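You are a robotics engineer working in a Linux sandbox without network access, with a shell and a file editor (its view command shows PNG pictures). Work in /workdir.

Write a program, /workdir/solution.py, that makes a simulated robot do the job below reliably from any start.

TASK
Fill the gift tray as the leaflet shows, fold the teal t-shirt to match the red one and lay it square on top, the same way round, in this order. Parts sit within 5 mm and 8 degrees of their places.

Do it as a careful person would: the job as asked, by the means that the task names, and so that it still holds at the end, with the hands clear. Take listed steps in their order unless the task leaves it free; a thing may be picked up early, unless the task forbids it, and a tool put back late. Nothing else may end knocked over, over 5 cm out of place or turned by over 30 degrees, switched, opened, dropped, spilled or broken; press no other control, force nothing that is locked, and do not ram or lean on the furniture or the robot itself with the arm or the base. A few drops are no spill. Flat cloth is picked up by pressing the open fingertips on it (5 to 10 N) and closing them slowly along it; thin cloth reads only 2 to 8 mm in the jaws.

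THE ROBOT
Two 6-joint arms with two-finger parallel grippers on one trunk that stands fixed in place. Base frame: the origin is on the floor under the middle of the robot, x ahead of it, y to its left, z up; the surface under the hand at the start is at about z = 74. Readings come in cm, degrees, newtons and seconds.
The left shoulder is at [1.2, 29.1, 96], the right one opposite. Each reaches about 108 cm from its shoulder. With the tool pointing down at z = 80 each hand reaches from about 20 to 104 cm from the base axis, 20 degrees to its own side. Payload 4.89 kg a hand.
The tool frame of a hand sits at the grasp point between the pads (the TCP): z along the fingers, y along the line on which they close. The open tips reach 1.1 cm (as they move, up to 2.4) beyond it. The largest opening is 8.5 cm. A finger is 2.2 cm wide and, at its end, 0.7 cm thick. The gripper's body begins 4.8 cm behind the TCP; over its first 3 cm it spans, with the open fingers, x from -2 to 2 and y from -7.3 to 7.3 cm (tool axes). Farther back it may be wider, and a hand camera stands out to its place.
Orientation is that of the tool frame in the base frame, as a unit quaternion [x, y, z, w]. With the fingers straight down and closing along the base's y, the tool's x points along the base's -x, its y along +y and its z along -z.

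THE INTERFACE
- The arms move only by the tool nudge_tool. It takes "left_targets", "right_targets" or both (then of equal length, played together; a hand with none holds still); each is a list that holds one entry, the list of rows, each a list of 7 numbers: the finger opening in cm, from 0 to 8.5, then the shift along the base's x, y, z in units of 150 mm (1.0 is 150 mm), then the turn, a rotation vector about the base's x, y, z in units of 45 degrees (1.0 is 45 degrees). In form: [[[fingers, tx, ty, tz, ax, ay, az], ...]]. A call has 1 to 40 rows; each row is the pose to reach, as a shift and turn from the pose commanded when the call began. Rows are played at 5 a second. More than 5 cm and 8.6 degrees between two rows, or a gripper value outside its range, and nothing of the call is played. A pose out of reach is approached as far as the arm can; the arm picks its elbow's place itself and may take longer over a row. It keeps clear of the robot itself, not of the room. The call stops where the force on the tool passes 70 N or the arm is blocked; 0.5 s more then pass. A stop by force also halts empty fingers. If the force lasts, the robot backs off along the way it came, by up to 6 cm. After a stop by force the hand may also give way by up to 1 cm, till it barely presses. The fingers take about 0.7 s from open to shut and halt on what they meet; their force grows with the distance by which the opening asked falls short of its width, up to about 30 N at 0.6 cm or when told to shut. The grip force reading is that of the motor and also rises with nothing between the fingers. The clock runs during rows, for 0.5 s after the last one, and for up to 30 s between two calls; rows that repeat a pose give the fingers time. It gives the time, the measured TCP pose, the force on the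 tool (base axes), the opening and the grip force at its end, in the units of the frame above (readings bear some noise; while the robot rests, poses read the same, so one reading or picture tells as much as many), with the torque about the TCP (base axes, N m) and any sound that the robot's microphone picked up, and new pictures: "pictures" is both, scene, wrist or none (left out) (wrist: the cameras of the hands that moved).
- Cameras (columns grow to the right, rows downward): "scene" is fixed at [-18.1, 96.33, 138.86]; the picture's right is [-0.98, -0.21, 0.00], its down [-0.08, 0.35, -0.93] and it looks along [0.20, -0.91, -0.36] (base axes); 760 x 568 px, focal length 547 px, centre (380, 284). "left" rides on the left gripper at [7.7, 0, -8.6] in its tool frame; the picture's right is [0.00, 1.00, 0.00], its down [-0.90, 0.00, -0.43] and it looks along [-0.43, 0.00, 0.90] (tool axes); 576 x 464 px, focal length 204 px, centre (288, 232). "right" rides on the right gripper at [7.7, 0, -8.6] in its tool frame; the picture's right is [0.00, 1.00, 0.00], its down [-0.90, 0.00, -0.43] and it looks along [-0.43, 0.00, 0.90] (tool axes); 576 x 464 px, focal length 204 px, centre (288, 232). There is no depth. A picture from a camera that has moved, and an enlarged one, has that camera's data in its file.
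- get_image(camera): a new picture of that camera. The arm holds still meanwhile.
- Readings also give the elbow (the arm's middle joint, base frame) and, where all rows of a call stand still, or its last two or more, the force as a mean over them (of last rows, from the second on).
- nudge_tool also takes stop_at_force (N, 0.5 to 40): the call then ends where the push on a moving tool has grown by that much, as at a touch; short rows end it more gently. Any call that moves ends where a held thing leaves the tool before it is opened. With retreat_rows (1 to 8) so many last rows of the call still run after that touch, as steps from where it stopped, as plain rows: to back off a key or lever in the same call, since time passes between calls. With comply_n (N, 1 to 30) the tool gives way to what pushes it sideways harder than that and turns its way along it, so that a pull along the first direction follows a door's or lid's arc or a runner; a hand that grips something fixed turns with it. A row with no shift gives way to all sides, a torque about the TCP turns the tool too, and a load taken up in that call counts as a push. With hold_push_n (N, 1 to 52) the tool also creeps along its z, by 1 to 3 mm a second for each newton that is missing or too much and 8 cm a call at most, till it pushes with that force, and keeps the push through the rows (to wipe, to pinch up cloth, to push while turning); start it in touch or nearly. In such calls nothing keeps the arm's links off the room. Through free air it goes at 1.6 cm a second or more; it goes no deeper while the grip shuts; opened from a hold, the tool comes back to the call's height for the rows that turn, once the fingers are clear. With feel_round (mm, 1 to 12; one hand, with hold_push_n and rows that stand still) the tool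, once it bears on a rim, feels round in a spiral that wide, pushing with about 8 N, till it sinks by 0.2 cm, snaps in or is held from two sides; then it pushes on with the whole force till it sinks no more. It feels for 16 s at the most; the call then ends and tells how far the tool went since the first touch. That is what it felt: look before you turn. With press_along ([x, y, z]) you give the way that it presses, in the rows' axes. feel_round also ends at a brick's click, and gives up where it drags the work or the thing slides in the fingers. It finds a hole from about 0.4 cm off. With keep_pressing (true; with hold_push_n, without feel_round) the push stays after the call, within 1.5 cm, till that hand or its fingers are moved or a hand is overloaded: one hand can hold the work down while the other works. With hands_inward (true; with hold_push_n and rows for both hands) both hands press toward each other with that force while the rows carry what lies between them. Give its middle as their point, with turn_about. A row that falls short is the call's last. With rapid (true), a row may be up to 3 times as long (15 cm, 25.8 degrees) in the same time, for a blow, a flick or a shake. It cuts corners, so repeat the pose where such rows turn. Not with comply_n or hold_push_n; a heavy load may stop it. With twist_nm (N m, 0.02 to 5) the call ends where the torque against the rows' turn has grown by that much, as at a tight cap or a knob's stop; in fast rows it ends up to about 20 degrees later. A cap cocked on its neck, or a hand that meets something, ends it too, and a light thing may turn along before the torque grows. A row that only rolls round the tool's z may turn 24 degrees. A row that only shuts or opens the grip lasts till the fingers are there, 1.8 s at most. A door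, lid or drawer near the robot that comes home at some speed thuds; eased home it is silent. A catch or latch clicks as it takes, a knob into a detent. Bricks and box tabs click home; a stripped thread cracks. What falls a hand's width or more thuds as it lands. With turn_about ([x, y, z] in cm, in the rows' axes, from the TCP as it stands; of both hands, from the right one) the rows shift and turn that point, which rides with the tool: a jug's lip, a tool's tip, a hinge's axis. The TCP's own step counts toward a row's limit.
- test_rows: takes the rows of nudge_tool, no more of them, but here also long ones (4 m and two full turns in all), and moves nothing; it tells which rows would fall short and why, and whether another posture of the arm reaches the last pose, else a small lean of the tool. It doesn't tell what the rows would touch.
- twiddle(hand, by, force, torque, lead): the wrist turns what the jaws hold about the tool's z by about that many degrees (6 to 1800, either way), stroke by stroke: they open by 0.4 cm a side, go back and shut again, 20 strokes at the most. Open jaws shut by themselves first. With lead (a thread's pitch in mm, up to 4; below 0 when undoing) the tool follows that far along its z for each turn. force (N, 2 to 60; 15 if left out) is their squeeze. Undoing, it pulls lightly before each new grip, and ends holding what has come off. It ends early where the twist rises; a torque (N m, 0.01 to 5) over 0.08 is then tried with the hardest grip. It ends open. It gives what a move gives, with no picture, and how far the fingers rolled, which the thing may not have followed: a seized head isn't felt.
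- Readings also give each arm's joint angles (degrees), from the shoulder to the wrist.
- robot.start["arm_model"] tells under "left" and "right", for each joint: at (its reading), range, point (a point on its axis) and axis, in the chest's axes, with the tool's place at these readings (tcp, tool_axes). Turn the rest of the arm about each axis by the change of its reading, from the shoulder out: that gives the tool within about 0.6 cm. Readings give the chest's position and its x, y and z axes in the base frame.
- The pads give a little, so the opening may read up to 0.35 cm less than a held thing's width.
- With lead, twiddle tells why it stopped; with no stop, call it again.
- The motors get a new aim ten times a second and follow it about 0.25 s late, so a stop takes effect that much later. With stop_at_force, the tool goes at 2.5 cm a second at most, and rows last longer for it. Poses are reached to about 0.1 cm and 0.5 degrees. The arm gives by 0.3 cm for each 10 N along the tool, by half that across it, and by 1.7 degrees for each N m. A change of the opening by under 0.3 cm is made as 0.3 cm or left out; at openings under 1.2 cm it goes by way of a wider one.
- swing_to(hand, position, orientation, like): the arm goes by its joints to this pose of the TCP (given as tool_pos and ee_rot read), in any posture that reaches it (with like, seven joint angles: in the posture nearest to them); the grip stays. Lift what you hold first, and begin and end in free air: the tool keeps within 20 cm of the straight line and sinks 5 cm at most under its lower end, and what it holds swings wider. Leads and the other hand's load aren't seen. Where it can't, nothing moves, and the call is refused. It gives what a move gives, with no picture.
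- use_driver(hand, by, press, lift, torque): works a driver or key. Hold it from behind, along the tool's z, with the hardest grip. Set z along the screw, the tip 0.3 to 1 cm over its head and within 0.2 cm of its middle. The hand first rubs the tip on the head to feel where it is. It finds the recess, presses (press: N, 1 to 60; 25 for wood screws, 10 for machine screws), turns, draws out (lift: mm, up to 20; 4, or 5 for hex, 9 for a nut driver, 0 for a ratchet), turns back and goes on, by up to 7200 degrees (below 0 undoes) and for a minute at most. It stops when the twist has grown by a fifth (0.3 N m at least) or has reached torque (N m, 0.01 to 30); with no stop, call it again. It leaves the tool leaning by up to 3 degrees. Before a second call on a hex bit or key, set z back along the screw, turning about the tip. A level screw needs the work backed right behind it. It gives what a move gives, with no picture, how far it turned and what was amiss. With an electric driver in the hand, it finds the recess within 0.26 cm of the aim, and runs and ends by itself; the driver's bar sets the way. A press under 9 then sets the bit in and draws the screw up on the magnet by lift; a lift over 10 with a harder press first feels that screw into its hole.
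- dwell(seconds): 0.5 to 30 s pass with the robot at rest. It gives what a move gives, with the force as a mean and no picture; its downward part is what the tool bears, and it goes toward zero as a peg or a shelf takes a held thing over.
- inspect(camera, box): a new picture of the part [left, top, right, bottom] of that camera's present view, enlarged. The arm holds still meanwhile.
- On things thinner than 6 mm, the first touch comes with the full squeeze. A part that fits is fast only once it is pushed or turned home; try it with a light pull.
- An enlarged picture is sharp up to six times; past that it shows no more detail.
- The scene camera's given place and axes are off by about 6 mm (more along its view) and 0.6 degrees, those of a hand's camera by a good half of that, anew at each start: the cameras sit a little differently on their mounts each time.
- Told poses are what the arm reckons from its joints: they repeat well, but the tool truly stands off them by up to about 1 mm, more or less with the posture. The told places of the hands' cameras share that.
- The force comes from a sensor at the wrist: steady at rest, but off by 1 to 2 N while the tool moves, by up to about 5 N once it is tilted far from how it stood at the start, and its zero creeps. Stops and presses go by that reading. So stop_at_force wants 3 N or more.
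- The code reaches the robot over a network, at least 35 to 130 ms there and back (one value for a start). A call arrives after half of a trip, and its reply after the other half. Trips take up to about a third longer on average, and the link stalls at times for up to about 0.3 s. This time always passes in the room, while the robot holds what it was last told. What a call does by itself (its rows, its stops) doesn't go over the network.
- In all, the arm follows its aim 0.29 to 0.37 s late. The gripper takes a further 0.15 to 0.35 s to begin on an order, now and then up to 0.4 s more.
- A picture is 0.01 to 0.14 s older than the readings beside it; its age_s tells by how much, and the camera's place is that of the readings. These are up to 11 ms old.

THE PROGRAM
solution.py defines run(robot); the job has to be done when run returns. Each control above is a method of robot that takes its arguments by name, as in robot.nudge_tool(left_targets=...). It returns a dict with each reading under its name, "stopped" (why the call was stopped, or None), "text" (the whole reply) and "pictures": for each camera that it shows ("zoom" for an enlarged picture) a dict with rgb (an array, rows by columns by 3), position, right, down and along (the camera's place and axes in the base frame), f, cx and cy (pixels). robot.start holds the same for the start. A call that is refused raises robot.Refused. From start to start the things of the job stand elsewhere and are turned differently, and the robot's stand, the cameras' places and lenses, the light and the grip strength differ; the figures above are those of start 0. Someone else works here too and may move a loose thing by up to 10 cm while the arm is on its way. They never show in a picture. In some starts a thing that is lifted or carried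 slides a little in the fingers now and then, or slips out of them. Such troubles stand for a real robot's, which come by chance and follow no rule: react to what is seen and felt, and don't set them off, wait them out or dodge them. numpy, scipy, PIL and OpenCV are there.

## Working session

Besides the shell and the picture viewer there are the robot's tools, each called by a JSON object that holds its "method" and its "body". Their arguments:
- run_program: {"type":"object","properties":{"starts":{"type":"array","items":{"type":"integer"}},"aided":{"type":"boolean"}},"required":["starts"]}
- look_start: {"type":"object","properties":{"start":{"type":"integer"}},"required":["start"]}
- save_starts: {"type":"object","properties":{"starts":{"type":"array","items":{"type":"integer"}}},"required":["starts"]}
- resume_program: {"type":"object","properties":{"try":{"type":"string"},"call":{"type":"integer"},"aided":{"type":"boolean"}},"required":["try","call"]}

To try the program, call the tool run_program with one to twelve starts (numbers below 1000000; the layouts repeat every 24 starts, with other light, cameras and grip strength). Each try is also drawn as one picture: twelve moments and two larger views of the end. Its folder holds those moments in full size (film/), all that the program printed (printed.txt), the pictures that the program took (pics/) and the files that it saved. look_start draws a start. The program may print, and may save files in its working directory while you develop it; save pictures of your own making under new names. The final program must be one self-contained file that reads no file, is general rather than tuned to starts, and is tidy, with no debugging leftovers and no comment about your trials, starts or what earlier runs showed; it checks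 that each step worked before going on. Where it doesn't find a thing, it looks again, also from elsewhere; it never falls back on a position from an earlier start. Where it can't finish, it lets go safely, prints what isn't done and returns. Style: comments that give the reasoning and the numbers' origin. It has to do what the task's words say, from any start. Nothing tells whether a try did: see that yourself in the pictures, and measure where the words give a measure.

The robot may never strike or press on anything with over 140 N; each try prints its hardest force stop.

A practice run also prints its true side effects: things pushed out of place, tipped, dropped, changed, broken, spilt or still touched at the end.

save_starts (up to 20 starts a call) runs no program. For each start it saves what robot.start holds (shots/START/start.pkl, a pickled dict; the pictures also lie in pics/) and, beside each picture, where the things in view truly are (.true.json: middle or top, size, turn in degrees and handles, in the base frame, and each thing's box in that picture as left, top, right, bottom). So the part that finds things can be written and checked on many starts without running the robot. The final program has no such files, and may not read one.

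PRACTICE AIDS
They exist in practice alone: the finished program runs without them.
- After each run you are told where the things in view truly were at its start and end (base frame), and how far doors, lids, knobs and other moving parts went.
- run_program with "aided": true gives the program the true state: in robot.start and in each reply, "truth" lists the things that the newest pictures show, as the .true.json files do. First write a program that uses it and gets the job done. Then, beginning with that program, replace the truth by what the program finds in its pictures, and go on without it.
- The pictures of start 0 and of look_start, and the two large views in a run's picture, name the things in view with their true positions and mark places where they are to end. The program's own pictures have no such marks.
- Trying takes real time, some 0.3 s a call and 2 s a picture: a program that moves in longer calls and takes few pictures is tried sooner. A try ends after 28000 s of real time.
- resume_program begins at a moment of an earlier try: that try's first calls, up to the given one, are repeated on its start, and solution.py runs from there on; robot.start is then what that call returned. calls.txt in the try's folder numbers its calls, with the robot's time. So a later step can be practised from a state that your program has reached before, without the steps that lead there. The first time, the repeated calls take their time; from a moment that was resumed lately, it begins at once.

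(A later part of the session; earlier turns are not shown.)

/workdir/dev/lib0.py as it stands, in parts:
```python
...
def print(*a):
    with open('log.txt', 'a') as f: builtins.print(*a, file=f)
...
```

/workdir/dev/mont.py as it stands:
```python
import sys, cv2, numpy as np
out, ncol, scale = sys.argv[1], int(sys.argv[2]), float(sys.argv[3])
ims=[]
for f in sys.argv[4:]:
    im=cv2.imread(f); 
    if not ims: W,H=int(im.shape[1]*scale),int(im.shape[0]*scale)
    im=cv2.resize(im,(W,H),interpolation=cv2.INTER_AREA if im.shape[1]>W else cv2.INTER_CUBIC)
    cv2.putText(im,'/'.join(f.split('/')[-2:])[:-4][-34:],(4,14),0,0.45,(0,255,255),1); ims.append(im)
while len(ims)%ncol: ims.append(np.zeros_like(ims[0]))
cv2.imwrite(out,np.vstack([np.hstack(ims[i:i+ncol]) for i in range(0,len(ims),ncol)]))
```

```bash
cd /workdir; cat dev/e7.py dev/tail.py dev/mock.py dev/kin.py; cat dev/e6.py
```

```text
USE = [0, 4, 9, 12, 13, 15, 19, 21]
def run(robot):
    g = Rig(robot); T = [time.time()]; V = variant(robot, USE)
    def tick(tag):
        T.append(time.time()); g.show(f'{tag} real {T[-1]-T[-2]:.0f}'); t = shirt(g)
        if t: print('     own', t['own_corners'], 'neck', t['neck'], t['lies_open'], t['top_z'])
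    clear_parts(g); tick('parts')
    t = shirt(g); c = np.array(t['centre'][:2]); a = ang(np.array(t['neck'][:2]) - c)
    H = lambda u, v: c + u * unit(a) + v * unit(a + 90)
    def pinch(h, xy, close_dir, op, ztip=74., rows=4, press=.2, also=None):
        az = ang(xy - BASE[h]); yaw = az + (close_dir - 90 - az + 90) % 180 - 90
        tilt = float(np.clip((np.linalg.norm(xy - BASE[h]) - 87) * 2.8, 0, 35)); R = lean(h, xy, yaw, tilt); ax = R.apply([0, 0, 1])
        P = lambda o, dz=0: np.array([xy[0], xy[1], ztip - press + dz + 1.1 * np.sin(np.radians(tilt))]) - ax * TIP(o)
        g.move({h: [(P(op, 8), R, op), (P(op, 1), R, op), (P(op), R, op)]}, step=4.5, turn=8.4); tick('down')
        g.play({h: [(P(o, .02 * (k % 2)), R, o) for k, o in enumerate(np.linspace(op, 0, rows + 1)[1:])] + [(P(0, .03), R, 0), (P(0, .06), R, 0)]}); tick('shut')
        g.snap(h, 'shut')
    first = [((-1.8, 9.2), 0, 5, 74), ((-1.9, 10), 90, 4, 74), ((-1.8, 9.2), 0, 2.5, 74), ((.8, 5.0), 0, 3, 75.6), ((.4, 5.0), 90, 3, 75.6), ((-1, -1), 90, 3, 79), ((11, 2.5), 90, 4, 74.5), ((-1.8, 9.2), 0, 5, 74)][V]
    xy = H(*first[0])
    g.move({'right': ([min(xy[0] + 2, 88), xy[1], 93], tool_rot(0), 8.5)}); zoom_at(g, 'right', g.snap('right', 'heap'), [c[0], c[1], 76], 15, 'heapz')
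    pinch('right', xy, a + first[1], first[2], first[3], rows=4 if V % 2 == 0 else 2)
    h = 'right'
    for rnd in range(2):
        o = OTHER[h]; s = SIDE[h]
        top = np.array([80, -8 * s, 137.]); az = ang(top[:2] - BASE[h])
        up = g.pos(h) * [1, 1, 0] + [-3, 0, 92]
        g.move({h: [(up, None, 0), (top, tool_rot(az, 75), 0)], o: [(g.pos(o) + [-2, -10 * s, 5], None, 8.5), ([70, -45 * s, 108], tool_rot(50 * s, 50), 8.5)]}, step=4.8, turn=8.4); tick('hang')
        if V % 4 >= 2 or rnd == 0 and V == 0:
            R = g.rot(h); g.play({h: [(top + [0, 0, dz], R, 0) for dz in (-12, -12, 0, 0, -12, -12, 0, 0)]}, rapid=True); tick('shake')
        g.snap(o, 'hang')
        end = np.array([80, 30 * s, 98.])
        g.move({h: (end, tool_rot(ang(end[:2] - BASE[h]), 30), 0), o: ([80, -20 * s, 104], tool_rot(0, 0), 8.5)}, step=4.5, turn=8.4); tick('strip')
        p = g.snap(o, 'strip'); m = teal(p['rgb']); P = ground(p, np.argwhere(m)[:, ::-1], 74.3)[:, :2]
        P = P[np.linalg.norm(P - [80, 0], axis=1) < 40]
        tip = P[np.argmax(-s * P[:, 1])]; near = P[np.linalg.norm(P - tip, axis=1) < 4]; d = ang(near.mean(0) - tip)
        zoom_at(g, o, p, [tip[0], tip[1] + 8 * s, 74], 16, 'tipz'); print('tip', tip, d)
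        if V % 2: pinch(o, tip + 1.2 * unit(d), d, 4.5, rows=3)
        else: pinch(o, tip + 2 * unit(d), d + 90, 4.5, rows=4)
        if rnd == 0:
            g.move({h: (None, None, 6)}); tick('release'); h = o
    def stretch(x, z, tilt=45):
        D = np.linalg.norm(g.pos('left') - g.pos('right'))
        g.move({k: ([x, SIDE[k] * D / 2, z], tool_rot(0, tilt), 0) for k in SIDE}, step=4.5, turn=8.4); tick('raised')
        g.move({k: ([x, SIDE[k] * min(D / 2 + 15, 38), z], None, 0) for k in SIDE}, step=1, stop_at_force=3.5); tick('taut')
        return np.linalg.norm(g.pos('left') - g.pos('right'))
    D = stretch(92, 118); g.snap('left', 'taut'); g.snap('right', 'taut'); g.snap('scene', 'taut')
    D -= 1
    if V % 2: g.play({k: [([x, SIDE[k] * D / 2, z], tool_rot(0, 45), 0) for x, z in [(84, 118), (76, 118), (76, 118), (88, 116), (101, 110), (101, 100), (96, 92), (90, 86)]] for k in SIDE}, rapid=True)
    else: g.move({k: ([101, SIDE[k] * D / 2, 108], None, 0) for k in SIDE}, step=4)
    g.move({k: ([66, SIDE[k] * D / 2, 78], tool_rot(0, 20), 0) for k in SIDE}, step=4); tick('laid')
    g.move({k: [(None, None, 5), (g.pos(k) + [-2, 0, 8], None, 5), ([80, SIDE[k] * 18, 108], tool_rot(0, 0), 8.5)] for k in SIDE}); tick('free')
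    for k in SIDE: zoom_at(g, k, g.snap(k, 'end'), [80, 0, 74], 36, 'endz')
    tick('end')
_run = run
def run(robot):
    import traceback
    try: _run(robot)
    except Exception: print(traceback.format_exc())
"""dry run: kinematics and argument checks only; pictures come from a start"""
import sys, pickle, json, numpy as np, runpy, os
sys.path.insert(0, '/workdir/dev'); from kin import *
class Mock:
    class Refused(Exception): pass
    def __init__(s, k):
        s.start = pickle.load(open(f'/workdir/shots/{k}/start.pkl', 'rb')); s.s = dict(s.start)
        s.arm = {h: Arm(s.start['arm_model'][h], np.array(s.start['chest position'])) for h in ('left', 'right')}
        s.q = {h: s.arm[h].q0 for h in s.arm}; th = {}
        for c in ('scene', 'left', 'right'):
            for t in json.load(open(f'/workdir/shots/{k}/pics/000_{c}.true.json'))['things']: th[t['name'], tuple(t['centre'])] = t
        s.s['truth'] = s.start['truth'] = [t for t in th.values() if t['name'] in ('teal t-shirt', 'card gift tray')] + [dict(name='card gift tray', centre=[83.5, -58, 76.2])]; s.n = 0
    def nudge_tool(s, rapid=False, **kw):
        s.n += 1; s.s = dict(s.s, stopped=None); ns = set()
        for h in s.arm:
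            if h + '_targets' not in kw: continue
            rows = np.array(kw[h + '_targets'][0]); ns.add(len(rows)); assert 1 <= len(rows) <= 40 and rows[:, 0].min() >= 0 and rows[:, 0].max() <= 8.5
            p0, R0 = np.array(s.s[h + '_tool_pos']), Rot.from_quat(s.s[h + '_ee_rot']); p, R = p0, R0
            for i, r in enumerate(rows):
                p1, R1 = p0 + 15 * r[1:4], Rot.from_rotvec(np.radians(45 * r[4:])) * R0; m = 3 if rapid else 1
                assert np.linalg.norm(p1 - p) <= 5 * m and np.degrees((R1 * R.inv()).magnitude()) <= 8.6 * m, (s.n, h, i, p1 - p)
                p, R = p1, R1; s.q[h], e = s.arm[h].ik(p, R.as_matrix(), s.q[h])
                if e > .1 or s.q[h][2] < 8: print('call', s.n, h, 'row', i, 'short', round(e, 1), p.round(1), s.q[h].round())
            s.s[h + '_tool_pos'] = p.tolist(); s.s[h + '_ee_rot'] = R.as_quat().tolist(); s.s[h + '_opening'] = rows[-1, 0]
        assert len(ns) == 1; s.s['t'] = round(s.s['t'] + .2 * ns.pop() + .6, 1)
        return s.s
    def get_image(s, camera):
        p = dict(s.start['pictures'][camera])
        if camera != 'scene':
            R = Rot.from_quat(s.s[camera + '_ee_rot']); p.update(position=np.array(s.s[camera + '_tool_pos']) + R.apply([7.7, 0, -8.6]), right=R.apply([0, 1, 0]), down=R.apply([-.903, 0, -.43]), along=R.apply([-.43, 0, .903]))
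            im = np.full((464, 576, 3), 150, np.uint8); im[120:200, 250:330] = (10, 90, 95); p['rgb'] = im
        return dict(s.s, pictures={camera: p})
    def inspect(s, camera, box):
        assert 0 <= box[0] < box[2] <= 760 and 0 <= box[1] < box[3] <= 568, box
        o = s.get_image(camera); return dict(o, pictures={'zoom': o['pictures'][camera]})
os.makedirs('/tmp/mock', exist_ok=True); os.chdir('/tmp/mock'); os.system('rm -f *')
for k in map(int, sys.argv[1:]):
    m = Mock(k); runpy.run_path('/workdir/solution.py')['run'](m); print('start', k, 't', m.s['t'], 'calls', m.n)
os.system('grep -A12 Traceback log.txt | head -30')
import numpy as np, pickle
from scipy.spatial.transform import Rotation as Rot
class Arm:
    def __init__(s, m, chest):
        k = [0, 1, 3, 4, 5, 6]
        s.q0 = np.array(m['at'])[k]; s.P = np.array(m['point'])[k] + chest; s.A = np.array(m['axis'])[k]
        s.A /= np.linalg.norm(s.A, axis=1)[:, None]
        s.lim = np.array(m['range'])[k]; s.tcp = np.array(m['tcp']) + chest
        s.R = Rot.from_matrix(np.array(m['tool_axes']).T).as_matrix()
    def fk(s, q):
        R = np.eye(3); t = np.zeros(3); P = []; A = []
        for p, a, d in zip(s.P, s.A, np.radians(q - s.q0)):
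            P.append(R @ p + t); A.append(R @ a)
            K = np.array([[0, -a[2], a[1]], [a[2], 0, -a[0]], [-a[1], a[0], 0]])
            r = np.eye(3) + np.sin(d) * K + (1 - np.cos(d)) * K @ K
            t = t + R @ (p - r @ p); R = R @ r
        return R @ s.tcp + t, R @ s.R, np.array(P), np.array(A)
    def ik(s, p, R, q=None):
        q = s.q0.copy() if q is None else np.array(q, float)
        for i in range(60):
            x, Rc, P, A = s.fk(q)
            e = np.r_[p - x, 30 * Rot.from_matrix(R @ Rc.T).as_rotvec()]
            if np.linalg.norm(e) < .05: return q, 0.
            J = np.vstack([np.cross(A, x - P).T, 30 * A.T])
            dq = np.degrees(J.T @ np.linalg.solve(J @ J.T + 1.0 * np.eye(6), e))
            q = np.clip(q + dq * min(1, 20 / np.abs(dq).max()), s.lim[:, 0], s.lim[:, 1])
        return q, np.linalg.norm(e)
def arms():
    st = pickle.load(open('/workdir/shots/0/start.pkl', 'rb'))
    return {h: Arm(st['arm_model'][h], np.array(st['chest position'])) for h in ('left', 'right')}
TIP = lambda o: np.interp(o, [0, 2, 4, 6, 8.5], [2.45, 2.48, 2.31, 1.93, 1.16])
def wrap(a): return (a + 180) % 360 - 180
def hmove(g, h, p, yaw, op, **kw):
    y0 = np.degrees(np.arctan2(*(g.rot(h).apply([-1, 0, 0])[[1, 0]])))
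    y0 = getattr(g, 'yaw', y0)
    p0 = g.pos(h)
    o = g.move({h: [((p0 + p) / 2, tool_rot((y0 + yaw) / 2), op), (p, tool_rot(yaw), op)]}, turn=8.4, **kw); g.yaw = yaw
    return o
def run(robot):
    g = Rig(robot); t0 = time.time()
    g.move({'right': ([70, -48, 108], tool_rot(0, 0), None), 'left': ([70, 35, 105], None, None)}, hold=1)
    p = g.snap('right', 'over')
    tr = [t for t in g.last['truth'] if t['name'] == 'card gift tray']
    g.move({'right': ([88, -56, 102], tool_rot(0, 40), None)}, hold=1)
    p = g.snap('right', 'leaf')
    L = [t for t in g.last['truth'] if t['name'] == 'leaflet']
    zoom_at(g, 'right', p, np.array(L[0]['centre']), 22, 'leafz')
    tr += [t for t in g.last['truth'] if t['name'] == 'card gift tray']
    c = np.array(tr[0]['centre'])
    for yaw, z, dx in [(0, 100, 0), (0, 88, 0), (90, 90, 0), (-90, 90, -3)]:
        a = np.radians(yaw)
        hmove(g, 'right', np.array([c[0] - 13.5 + dx + 7.7 * np.cos(a), c[1] + 7.7 * np.sin(a), z]), yaw, 8.5, hold=1)
        zoom_at(g, 'right', g.snap('right', 'tray'), [c[0] - 13.5, c[1], 78.2], 15 if yaw == 0 else 18, 'trayz')
    hmove(g, 'right', np.array([72, -18, 106]), 0, 8.5, hold=1)
    g.snap('right', 'parts')
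    parts = [t for t in g.last['truth'] if t['name'] in ('gift bracelet', 'coiled leather strap', 'coin purse')]
    print(parts)
    if len(parts) < 5: return
    for t, (dx, dy), w in zip(parts, [(-11.1, 8.65), (-11.1, 0), (-11.1, -8.65), (-16.55, 4.63), (-16.55, -4.63)], [5.3, 5.0, 5.3, 3.8, 3.8]):
        q = np.array(t['centre']); top = t['foot_top_z'][1]
        if np.hypot(q[0] - 6, q[1] + 42) > 88: continue
        turn = wrap(-90 - t['yaw']) if 'brace' not in t['name'] else 0
        hmove(g, 'right', np.array([min(q[0] + 7.7, 6 + np.sqrt(88**2 - (q[1] + 42)**2)), q[1], 87]), 0, 8.5, hold=1)
        p = g.snap('right', 'look'); zoom_at(g, 'right', p, [q[0], q[1], top], 5, 'lookz')
        tt = min([u for u in g.last['truth'] if u['name'] == t['name']], key=lambda u: np.linalg.norm(np.array(u['centre']) - q)); print('moved', np.array(tt['centre']) - q); q = np.array(tt['centre'])
        if 'purse' in t['name']: yaw = min([wrap(t['yaw']), wrap(t['yaw'] + 180)], key=lambda y: max(abs(y), abs(y + turn)))
        else:
            others = np.array([u['centre'][:2] for u in g.last['truth'] if u is not tt and u['name'] in ('gift bracelet', 'coiled leather strap', 'coin purse')] + [[0, 0]] + [[x, c[1] + 10] for x in range(66, 100, 2)])
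            def clear(y):
                d = np.array([-np.sin(np.radians(y)), np.cos(np.radians(y))]) * 4
                return min(np.linalg.norm(others - q[:2] - s * d, axis=1).min() for s in (1, -1))
            yaw = max(np.arange(-90, 90, 10) - turn / 2, key=lambda y: min(clear(y), 6) - .001 * abs(y + turn / 2))
            if max(abs(yaw), abs(yaw + turn)) > 140: yaw = -turn / 2
        op = w + 1.6; zg = 74.8 + TIP(w)
        hmove(g, 'right', np.array([q[0], q[1], 85]), yaw, op)
        g.move({'right': ([q[0], q[1], zg + 3.5], None, op)}, hold=1); g.snap('right', 'pre')
        g.move({'right': ([q[0], q[1], zg], None, op)}, step=2, hold=1); g.show('down')
        g.move({'right': (None, None, w - .8)}); g.show('shut')
        g.move({'right': ([q[0], q[1], zg + 8], None, w - .8)})
        hmove(g, 'right', np.array([c[0] + dx, c[1] + dy, zg + 8]), yaw + turn, w - .8)
        g.move({'right': ([c[0] + dx, c[1] + dy, zg + 4.9], None, w - .8)}, hold=1); g.show('above'); g.snap('right', 'held')
        g.move({'right': ([c[0] + dx, c[1] + dy, zg + 3], None, w - .8)}, step=.25, stop_at_force=3); g.show(f'set zg {zg:.2f}')
        g.move({'right': (None, None, w + 1)})
        g.move({'right': ([c[0] + dx, c[1] + dy, 88], None, w + 1)})
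    hmove(g, 'right', np.array([c[0] - 13.5 + 7.7, c[1], 92]), 0, 8.5, hold=1)
    zoom_at(g, 'right', g.snap('right', 'done'), [c[0] - 13.5, c[1], 78.2], 15, 'donez')
    print(g.last['truth']); print('real', time.time() - t0)
```

```bash
cd /workdir; ls runs/011_start21 runs/010_start2 runs/008_start0 runs/007_start0| head -150; cat runs/011_start21/log.txt
```

```text
runs/007_start0:
001_grip_right.pkl
001_grip_right.png
002_lift_scene.pkl
002_lift_scene.png
003_lift_left.pkl
003_lift_left.png
004_lift_right.pkl
004_lift_right.png
005_lay_right.pkl
005_lay_right.png
calls.txt
film
film.png
log.txt
pics
printed.txt
solution.py

runs/008_start0:
001_over_right.pkl
001_over_right.png
002_tray_right.pkl
002_tray_right.png
003_trayz_right.pkl
003_trayz_right.png
004_tray_right.pkl
004_tray_right.png
005_trayz_right.pkl
005_trayz_right.png
006_tray_right.pkl
006_tray_right.png
007_trayz_right.pkl
007_trayz_right.png
008_tray_right.pkl
008_tray_right.png
009_trayz_right.pkl
009_trayz_right.png
calls.txt
film
film.png
log.txt
pics
printed.txt
solution.py

runs/010_start2:
001_over_right.pkl
001_over_right.png
002_leaf_right.pkl
002_leaf_right.png
003_leafz_right.pkl
003_leafz_right.png
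004_tray_right.pkl
004_tray_right.png
005_trayz_right.pkl
005_trayz_right.png
006_tray_right.pkl
006_tray_right.png
007_trayz_right.pkl
007_trayz_right.png
008_tray_right.pkl
008_tray_right.png
009_trayz_right.pkl
009_trayz_right.png
010_tray_right.pkl
010_tray_right.png
011_trayz_right.pkl
011_trayz_right.png
012_parts_right.pkl
012_parts_right.png
013_look_right.pkl
013_look_right.png
014_lookz_right.pkl
014_lookz_right.png
015_pre_right.pkl
015_pre_right.png
016_held_right.pkl
016_held_right.png
017_look_right.pkl
017_look_right.png
018_lookz_right.pkl
018_lookz_right.png
019_pre_right.pkl
019_pre_right.png
020_held_right.pkl
020_held_right.png
021_look_right.pkl
021_look_right.png
022_lookz_right.pkl
022_lookz_right.png
023_pre_right.pkl
023_pre_right.png
024_held_right.pkl
024_held_right.png
025_look_right.pkl
025_look_right.png
026_lookz_right.pkl
026_lookz_right.png
027_pre_right.pkl
027_pre_right.png
028_held_right.pkl
028_held_right.png
029_look_right.pkl
029_look_right.png
030_lookz_right.pkl
030_lookz_right.png
031_pre_right.pkl
031_pre_right.png
032_held_right.pkl
032_held_right.png
033_done_right.pkl
033_done_right.png
034_donez_right.pkl
034_donez_right.png
calls.txt
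film
film.png
log.txt
pics
printed.txt
solution.py

runs/011_start21:
001_over_right.pkl
001_over_right.png
002_over_right.pkl
002_over_right.png
003_over_right.pkl
003_over_right.png
004_heap_right.pkl
004_heap_right.png
005_heapz_right.pkl
005_heapz_right.png
006_shut_right.pkl
006_shut_right.png
007_hang_left.pkl
007_hang_left.png
008_strip_left.pkl
008_strip_left.png
009_tipz_left.pkl
009_tipz_left.png
010_shut_left.pkl
010_shut_left.png
011_hang_right.pkl
011_hang_right.png
012_strip_right.pkl
012_strip_right.png
013_tipz_right.pkl
013_tipz_right.png
parts real 164 t 76.4 | l [69.98, 35.0, 105.01] F[-0.5, 0.1, -0.1] o8.53 g0.1 | r [72.01, -18.17, 103.96] F[0.6, 0.4, -0.3] o8.5 g0.1
     own [[90.1, -17.0, 74.1], [91.6, -11.4, 74.2], [89.3, -14.9, 76.3], [96.8, -18.9, 74.1]] neck [97.4, -12.5, 74.3] 0.21 81.8
down real 21 t 81.3 | l [69.96, 35.02, 105.01] F[0.1, 0.4, 0.0] o8.53 g0.1 | r [84.88, -14.8, 76.31] F[0.1, 1.2, 7.5] o5.08 g2.0
     own [[90.1, -17.1, 74.1], [91.6, -11.3, 74.2], [89.2, -14.9, 75.8], [96.8, -18.9, 74.1]] neck [97.4, -12.5, 74.3] 0.21 81.8
shut real 51 t 84.4 | l [69.94, 35.02, 105.02] F[0.4, 0.5, -0.1] o8.53 g0.0 | r [84.83, -14.91, 76.72] F[0.9, 1.2, 14.3] o0.36 g32.8
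     own [[89.8, -17.2, 74.2], [91.5, -11.3, 74.2], [89.1, -15.0, 75.4], [96.8, -18.9, 74.1]] neck [97.5, -12.5, 74.3] 0.2 82.1
hang real 88 t 89.2 | l [70.06, 45.04, 108.0] F[0.5, 0.2, -1.1] o8.53 g0.0 | r [79.8, 7.89, 136.15] F[0.9, 0.3, -0.1] o0.36 g32.8
     own [[80.1, 10.6, 131.6], [77.6, 12.8, 125.8], [82.5, 12.9, 100.8], [81.6, 14.0, 102.4]] neck [83.9, 9.9, 100.5] 0.11 138.5
shake real 36 t 91.6 | l [70.08, 45.01, 107.99] F[1.1, 0.3, -0.6] o8.53 g0.1 | r [80.02, 7.92, 136.97] F[1.0, 0.1, 0.1] o0.36 g32.8
     own [[80.2, 10.4, 132.2], [77.4, 12.5, 126.7], [82.1, 12.3, 101.4], [80.6, 12.6, 102.9]] neck [82.7, 9.2, 101.2] 0.11 139.3
strip real 67 t 94.9 | l [79.94, 19.99, 104.0] F[-0.4, 0.3, 0.4] o8.53 g0.0 | r [79.96, -29.98, 98.06] F[-0.2, 0.6, 0.4] o0.32 g32.9
     own [[80.4, -27.8, 91.1], [78.4, -24.5, 85.1], [82.1, -14.9, 74.1], [79.4, -16.7, 74.1]] neck [80.9, -19.6, 74.2] 0.17 99.1
tip [ 82.25193111 -13.19347169] -82.3009814165496
down real 61 t 98.1 | l [81.72, -13.79, 76.93] F[-1.8, 4.6, 11.7] o4.64 g2.5 | r [79.97, -29.94, 98.04] F[-0.3, 0.4, -0.3] o0.32 g32.6
     own [[80.4, -27.7, 91.1], [78.6, -25.4, 84.8], [82.0, -14.9, 74.1], [79.2, -16.6, 74.1]] neck [80.9, -19.5, 74.1] 0.17 99.1
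shut real 117 t 105.4 | l [81.76, -13.81, 76.69] F[-1.7, 4.3, 13.3] o0.14 g32.5 | r [79.96, -29.95, 98.04] F[0.1, 0.6, -0.4] o0.32 g33.1
     own [[80.4, -27.8, 91.1], [78.6, -25.3, 84.8], [82.1, -14.9, 74.0], [79.0, -16.5, 74.1]] neck [80.9, -19.5, 74.2] 0.17 99.1
release real 40 t 107.3 | l [81.77, -13.81, 76.69] F[-1.5, 4.2, 13.2] o0.14 g32.7 | r [80.0, -29.91, 98.02] F[0.7, 0.2, 0.3] o6.01 g0.0
     own [[93.5, -34.0, 77.1], [98.4, -25.5, 75.0], [82.1, -14.9, 74.0], [78.8, -16.8, 74.1]] neck [80.9, -19.4, 74.4] 0.32 80.0
hang real 70 t 110.9 | l [79.94, -8.15, 136.21] F[-0.1, 0.3, -0.7] o0.11 g32.5 | r [70.03, -45.0, 107.99] F[0.5, -0.2, 0.5] o8.5 g0.1
     own [[78.4, -11.4, 94.2], [74.6, -8.5, 98.6], [82.3, -9.0, 133.6], [87.6, -11.6, 94.3]] neck [79.9, -14.6, 109.2] 0.11 134.8
shake real 41 t 113.3 | l [79.93, -7.98, 136.97] F[0.3, -0.1, -1.4] o0.11 g32.5 | r [70.01, -45.0, 108.0] F[1.0, -0.6, 0.8] o8.5 g0.1
     own [[79.3, -5.1, 84.2], [74.8, -7.9, 99.3], [82.4, -8.8, 134.4], [88.3, -10.5, 91.8]] neck [78.0, -13.8, 109.8] 0.09 135.6
strip real 56 t 116.8 | l [80.08, 30.08, 97.92] F[-0.1, 0.1, -0.2] o0.11 g32.8 | r [79.98, -20.0, 103.94] F[0.8, 0.3, 0.1] o8.5 g0.0
     own [[77.8, 2.1, 74.2], [76.5, 9.2, 76.0], [80.6, 30.6, 94.3], [88.8, 10.8, 74.1]] neck [82.7, 14.0, 81.8] 0.21 95.7
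tip [78.22403433  2.82489837] 85.59078302471384
down real 48 t 119.7 | l [80.03, 29.98, 98.05] F[0.2, 0.5, -0.3] o0.11 g33.1 | r [78.39, 4.15, 76.64] F[-0.9, 1.4, 11.2] o4.61 g2.1
     own [[77.8, 2.2, 74.2], [76.5, 9.1, 75.8], [80.6, 30.5, 94.4], [88.8, 10.8, 74.1]] neck [82.7, 13.9, 81.7] 0.2 95.8
shut real 58 t 122.9 | l [80.01, 29.99, 98.06] F[0.2, 0.3, -0.5] o0.11 g32.9 | r [78.47, 4.1, 76.91] F[-0.5, 4.0, 20.2] o0.43 g33.3
     own [[78.3, 3.9, 74.3], [76.5, 7.5, 75.8], [80.6, 30.6, 94.4], [88.8, 10.8, 74.1]] neck [82.7, 13.5, 81.4] 0.2 95.9
raised real 73 t 126.7 | l [92.03, 16.91, 117.97] F[-0.5, 0.2, 0.1] o0.11 g33.2 | r [91.73, -16.93, 116.83] F[0.3, 1.0, -0.4] o0.43 g32.6
     own [[93.3, -17.2, 114.8], [92.4, -11.2, 109.0], [92.9, 16.6, 114.6], [93.6, -14.0, 82.2]] neck [97.8, 8.7, 90.7] 0.2 117.8
  stopped: stopped in row 11 (right hand): the force on the tool changed by as much as was asked; the commanded pose now lies on the row's line, as far along as the tool got
taut real 86 t 131.5 | l [92.06, 26.01, 118.02] F[-0.5, -2.4, 0.1] o0.11 g32.3 | r [91.84, -26.08, 117.62] F[0.5, 3.6, -0.5] o0.43 g32.5
     own [[93.4, -26.4, 115.6], [97.8, -8.2, 103.4], [93.0, 25.7, 114.5], [95.2, -13.0, 86.5]] neck [94.5, 10.1, 95.3] 0.16 118.6
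laid real 104 t 136.1 | l [65.98, 25.6, 77.95] F[0.1, -1.6, -0.3] o0.11 g33.1 | r [66.07, -25.53, 77.91] F[0.4, 1.7, 0.0] o0.43 g32.2
     own [[66.8, -25.7, 75.5], [80.1, -7.4, 75.8], [65.6, 25.3, 74.2], [96.8, -12.5, 74.5]] neck [87.1, 11.2, 74.2] 0.72 78.2
free real 39 t 140.7 | l [80.08, 17.92, 108.04] F[0.1, 0.0, -0.5] o8.53 g0.2 | r [79.99, -18.01, 108.05] F[0.4, 0.3, 0.0] o8.53 g0.0
     own [[66.7, -27.8, 74.2], [80.5, -8.1, 75.6], [62.9, 21.6, 74.7], [96.9, -12.5, 74.4]] neck [86.9, 11.0, 74.2] 0.72 76.9
end real 5 t 140.7 | l [80.08, 17.92, 108.04] F[0.1, 0.0, -0.5] o8.53 g0.2 | r [79.99, -18.01, 108.05] F[0.4, 0.3, 0.0] o8.53 g0.0
     own [[66.7, -27.8, 74.2], [80.5, -8.1, 75.6], [62.9, 21.6, 74.7], [96.9, -12.5, 74.4]] neck [86.9, 11.0, 74.2] 0.72 76.9
```

View /workdir/tmp/m.png

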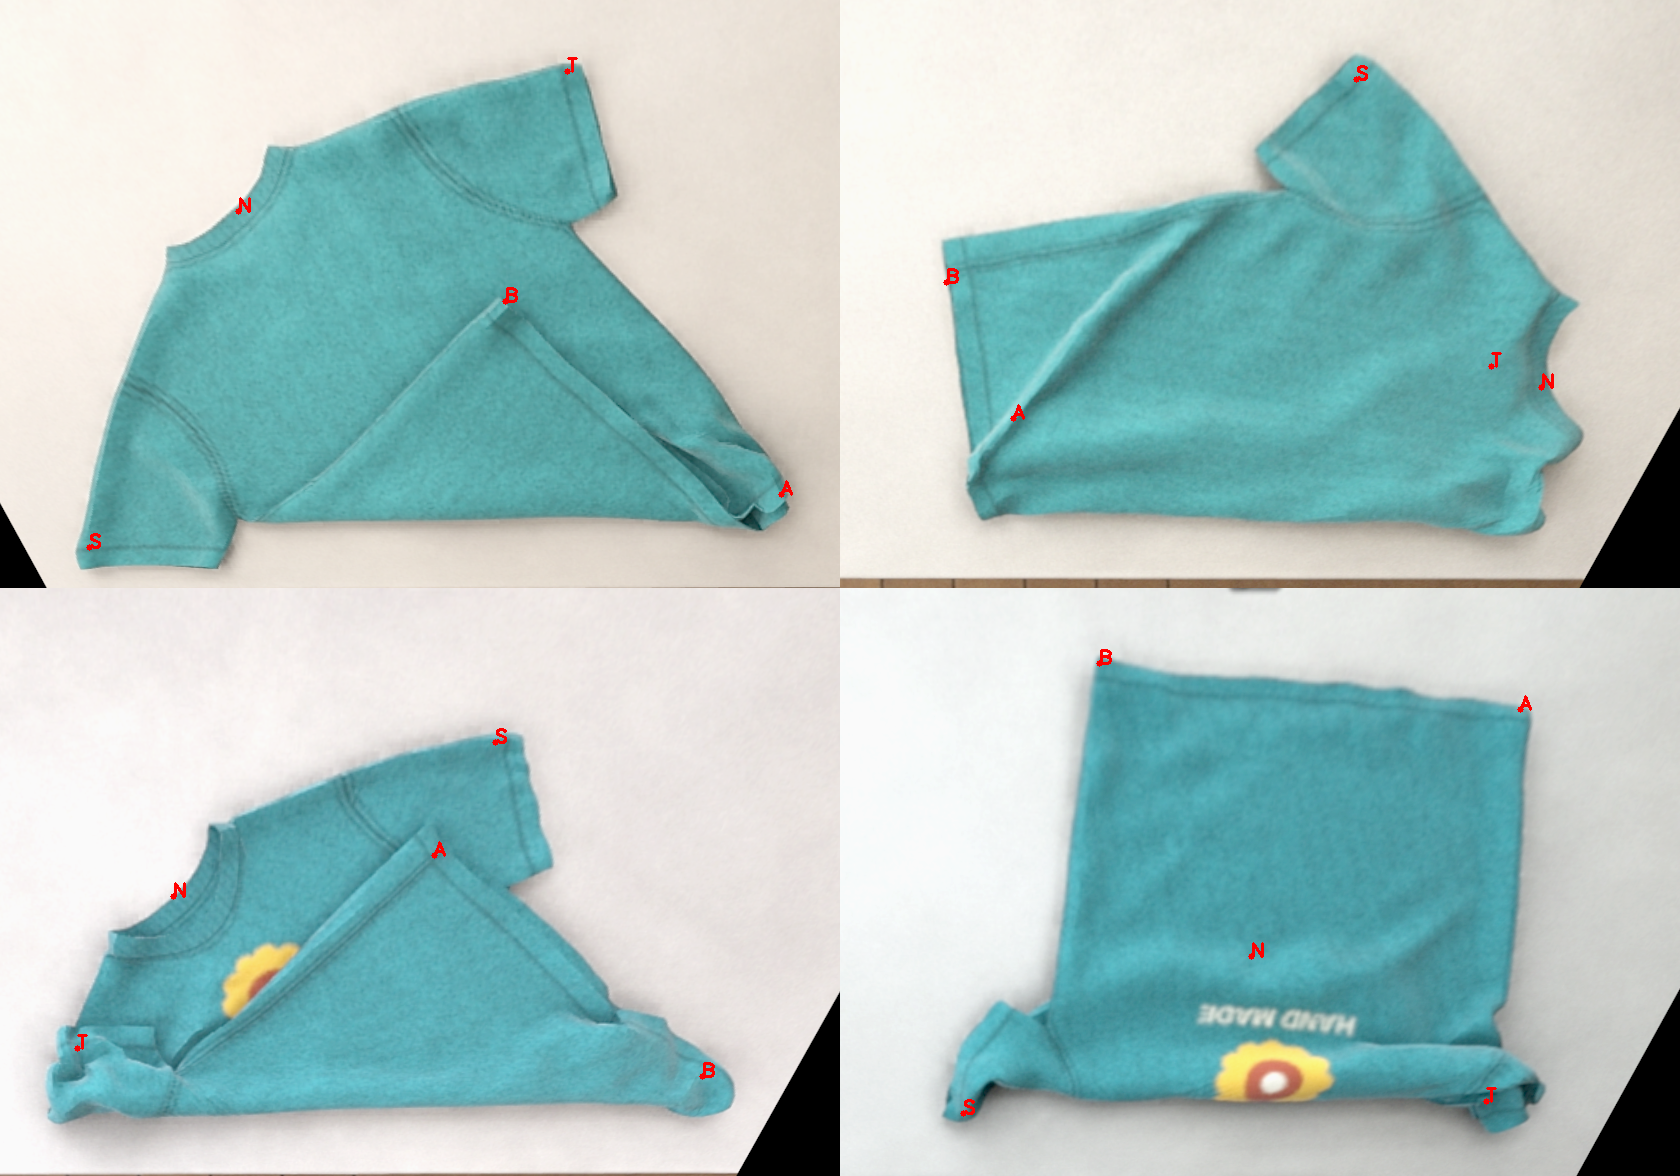

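View /workdir/start0/pics/000_right.png

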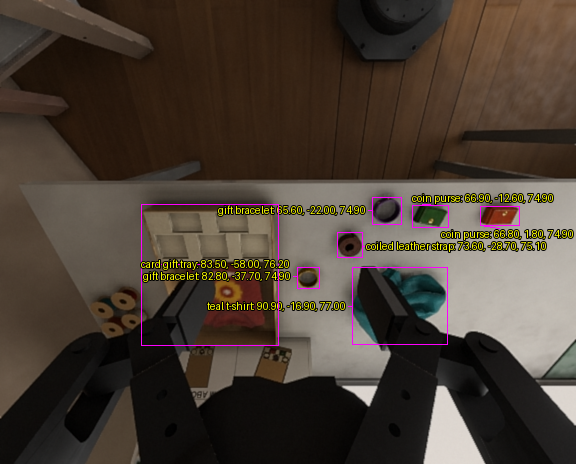

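```bash
cd /workdir; python3 dev/mont.py tmp/m2.png 3 1 runs/010_start2/003_leafz_right.png runs/010_start2/004_tray_right.png runs/010_start2/005_trayz_right.png runs/010_start2/012_parts_right.png runs/010_start2/034_donez_right.png runs/010_start2/033_done_right.png; cat shots/0/pics/000_right.true.json | head -150 | tr -d ' \n'
```

```text
{"time_s":0.0,"things":[{"name":"giftbracelet","centre":[82.8,-37.7,74.9],"size":[5.3,5.3,1.8],"yaw":4.0,"tilt":0,"foot_top_z":[74.0,75.8],"box":[297,267,319,288]},{"name":"coiledleatherstrap","centre":[73.6,-28.7,75.1],"size":[5.2,4.9,2.2],"yaw":-12.0,"tilt":0,"foot_top_z":[74.0,76.2],"box":[337,232,362,257]},{"name":"giftbracelet","centre":[65.6,-22.0,74.9],"size":[5.3,5.3,1.8],"yaw":4.0,"tilt":0,"foot_top_z":[74.0,75.8],"box":[372,197,401,224]},{"name":"coinpurse","centre":[66.9,-12.6,74.9],"size":[5.6,3.8,1.9],"yaw":79.0,"tilt":0,"foot_top_z":[74.0,75.9],"box":[412,205,448,227]},{"name":"coinpurse","centre":[66.8,1.8,74.9],"size":[5.6,3.8,1.9],"yaw":-89.0,"tilt":0,"foot_top_z":[74.0,75.9],"box":[480,206,519,225]},{"name":"tealt-shirt","centre":[90.9,-16.9,77.0],"corners":[[88.6,-26.5,77.5],[100.7,-18.9,78.9],[88.5,-4.2,75.8],[80.1,-18.4,74.2]],"top_z":81.8,"own_corners":[[87.3,-17.2,74.1],[85.7,-11.6,74.2],[85.6,-15.7,76.3],[94.0,-15.4,74.1]],"lies_open":0.21,"neck":[91.3,-9.7,74.3],"box":[352,267,447,344]},{"name":"cardgifttray","centre":[83.5,-58.0,76.2],"size":[25.0,38.5,4.5],"yaw":-90.0,"tilt":0,"foot_top_z":[74.0,78.5],"box":[141,204,278,345]}]}
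```

View /workdir/tmp/m2.png

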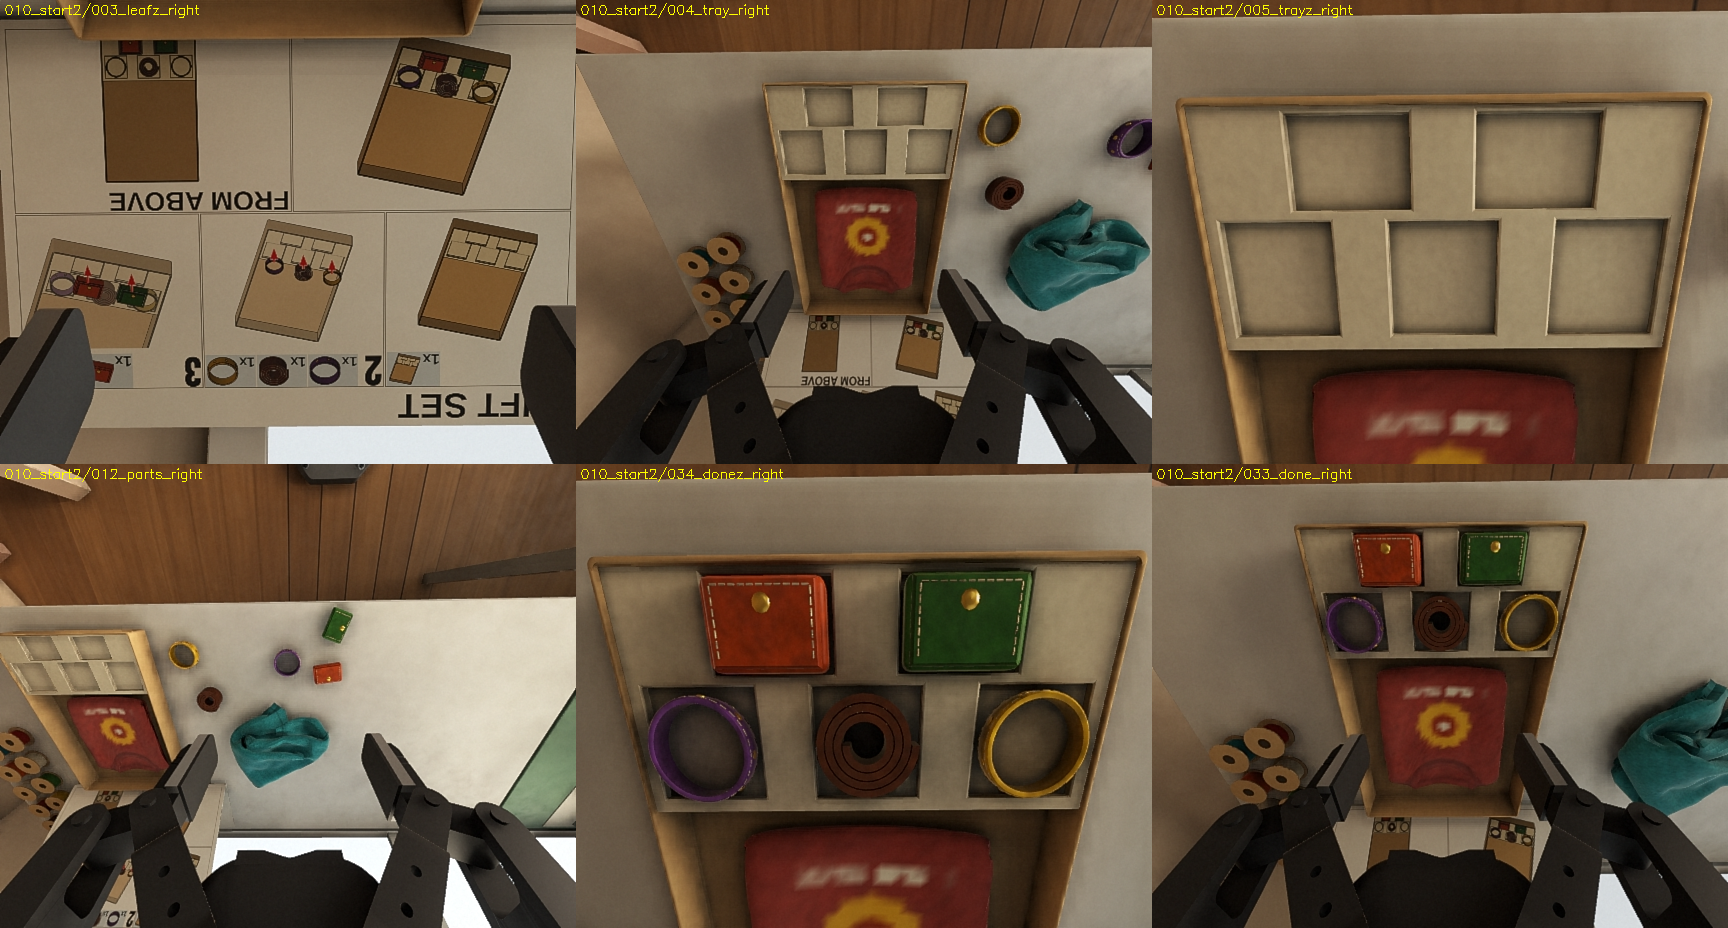

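```bash
cd /workdir; python3 dev/mont.py tmp/m2.png 5 0.6 runs/010_start2/*lookz*.png runs/010_start7/*lookz*.png runs/010_start11/*lookz*.png  runs/010_start2/*held*.png; python3 - <<'E'
import json
for k in range(24):
    th={}
    for c in ('scene','left','right'):
        for t in json.load(open(f'shots/{k}/pics/000_{c}.true.json'))['things']: th[t['name'],tuple(t['centre'])]=t
    print(k, ' '.join(f"{t['name'].split()[-1][:5]}({t['centre'][0]:.0f},{t['centre'][1]:.0f},{t.get('yaw',0):.0f})" for t in th.values() if any(w in t['name'] for w in ('brace','strap','purse','tray','teal'))))
E
```

```text
0 brace(83,-38,4) strap(74,-29,-12) brace(66,-22,4) purse(67,-13,79) purse(67,2,-89) t-shi(91,-17,0) tray(84,-58,-90)
1 brace(91,-32,25) strap(82,-32,172) brace(73,-24,-114) purse(73,-34,-83) purse(78,-8,19) t-shi(99,-12,0)
2 brace(74,-39,-117) strap(84,-35,-152) brace(76,-18,-95) purse(69,-9,160) purse(78,-10,98) t-shi(96,-22,0) tray(88,-58,-90)
3 brace(94,-33,57) strap(78,-34,-122) brace(79,-21,-15) purse(84,-8,80) purse(68,-21,111) t-shi(97,-19,0) tray(88,-53,-90)
4 brace(68,-38,-41) strap(85,-37,3) brace(71,-18,51) purse(73,-28,-158) purse(74,-3,-17) t-shi(93,-22,0) tray(84,-58,-90)
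5 brace(78,-20,-133) strap(74,-31,-94) brace(69,-11,-177) purse(82,-8,85) purse(84,6,-141) t-shi(101,-17,0) tray(88,-53,-90)
6 brace(73,-30,-19) strap(84,-33,80) brace(77,-8,91) purse(71,-21,78) purse(79,6,154) t-shi(95,-11,0) tray(88,-53,-90)
7 brace(92,-38,128) strap(80,-39,-102) brace(78,-1,54) purse(70,-20,-95) purse(78,-28,-67) t-shi(98,-23,0) tray(88,-58,-90)
8 brace(74,-35,-70) strap(85,-30,106) brace(71,-22,-95) purse(81,-21,-76) purse(76,-7,45) t-shi(98,-14,0) tray(88,-53,-90)
9 brace(71,-19,-133) strap(66,-33,-120) brace(75,-4,-166) purse(74,-39,-38) purse(90,-39,-128) t-shi(90,-22,0) tray(84,-58,-90)
10 brace(80,-28,35) strap(90,-33,169) brace(82,-1,-106) purse(72,-17,114) purse(71,-9,24) t-shi(96,-16,0) tray(88,-53,-90)
11 brace(70,-39,-120) strap(84,-38,81) brace(70,-21,31) purse(72,-31,-33) purse(72,-12,-104) t-shi(94,-20,0)
12 brace(68,-41,-66) strap(82,-42,-167) brace(66,-25,-131) purse(74,-29,-99) purse(73,-14,152) t-shi(95,-25,0)
13 brace(68,-38,-146) strap(82,-40,147) brace(67,-29,-6) purse(74,-30,97) purse(66,-15,-39) t-shi(93,-24,0) tray(84,-58,-90)
14 brace(83,-36,5) strap(75,-35,145) brace(69,-20,168) purse(77,-12,107) purse(69,-3,138) t-shi(92,-22,0) tray(84,-58,-90)
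15 brace(74,-38,4) strap(82,-37,-61) brace(77,-29,-179) purse(68,-30,-100) purse(72,-13,-11) t-shi(92,-22,0) tray(84,-58,-90)
16 brace(66,-36,95) strap(86,-38,-67) brace(78,-2,-169) purse(75,-40,171) purse(72,-26,29) t-shi(92,-20,0) tray(84,-58,-90)
17 brace(85,-37,-139) strap(66,-34,-176) brace(73,-18,-45) purse(75,-30,27) purse(69,-6,-95) t-shi(91,-23,0) tray(84,-58,-90)
18 brace(73,-35,-65) strap(83,-28,-163) brace(83,-5,-43) purse(80,5,156) purse(72,-25,-98) t-shi(97,-15,0) tray(88,-53,-90)
19 brace(69,-32,-89) strap(82,-33,115) brace(68,-17,-108) purse(77,-26,-176) purse(70,-6,5) t-shi(88,-18,0) tray(84,-53,-90)
20 brace(73,-43,-70) strap(87,-42,116) brace(81,-33,-73) purse(75,-17,-71) purse(84,-2,76) t-shi(95,-28,0)
21 brace(65,-38,-90) strap(86,-39,151) brace(68,-16,115) purse(71,-30,12) purse(74,-6,160) t-shi(93,-18,0) tray(84,-58,-90)
22 brace(73,-28,69) strap(87,-37,140) brace(75,-2,-116) purse(77,-39,-139) purse(68,-16,0) t-shi(93,-26,0)
23 brace(68,-30,6) strap(91,-38,13) brace(83,-14,-44) purse(77,-38,-102) purse(73,-5,-77) t-shi(99,-18,0) tray(88,-58,-90)
```

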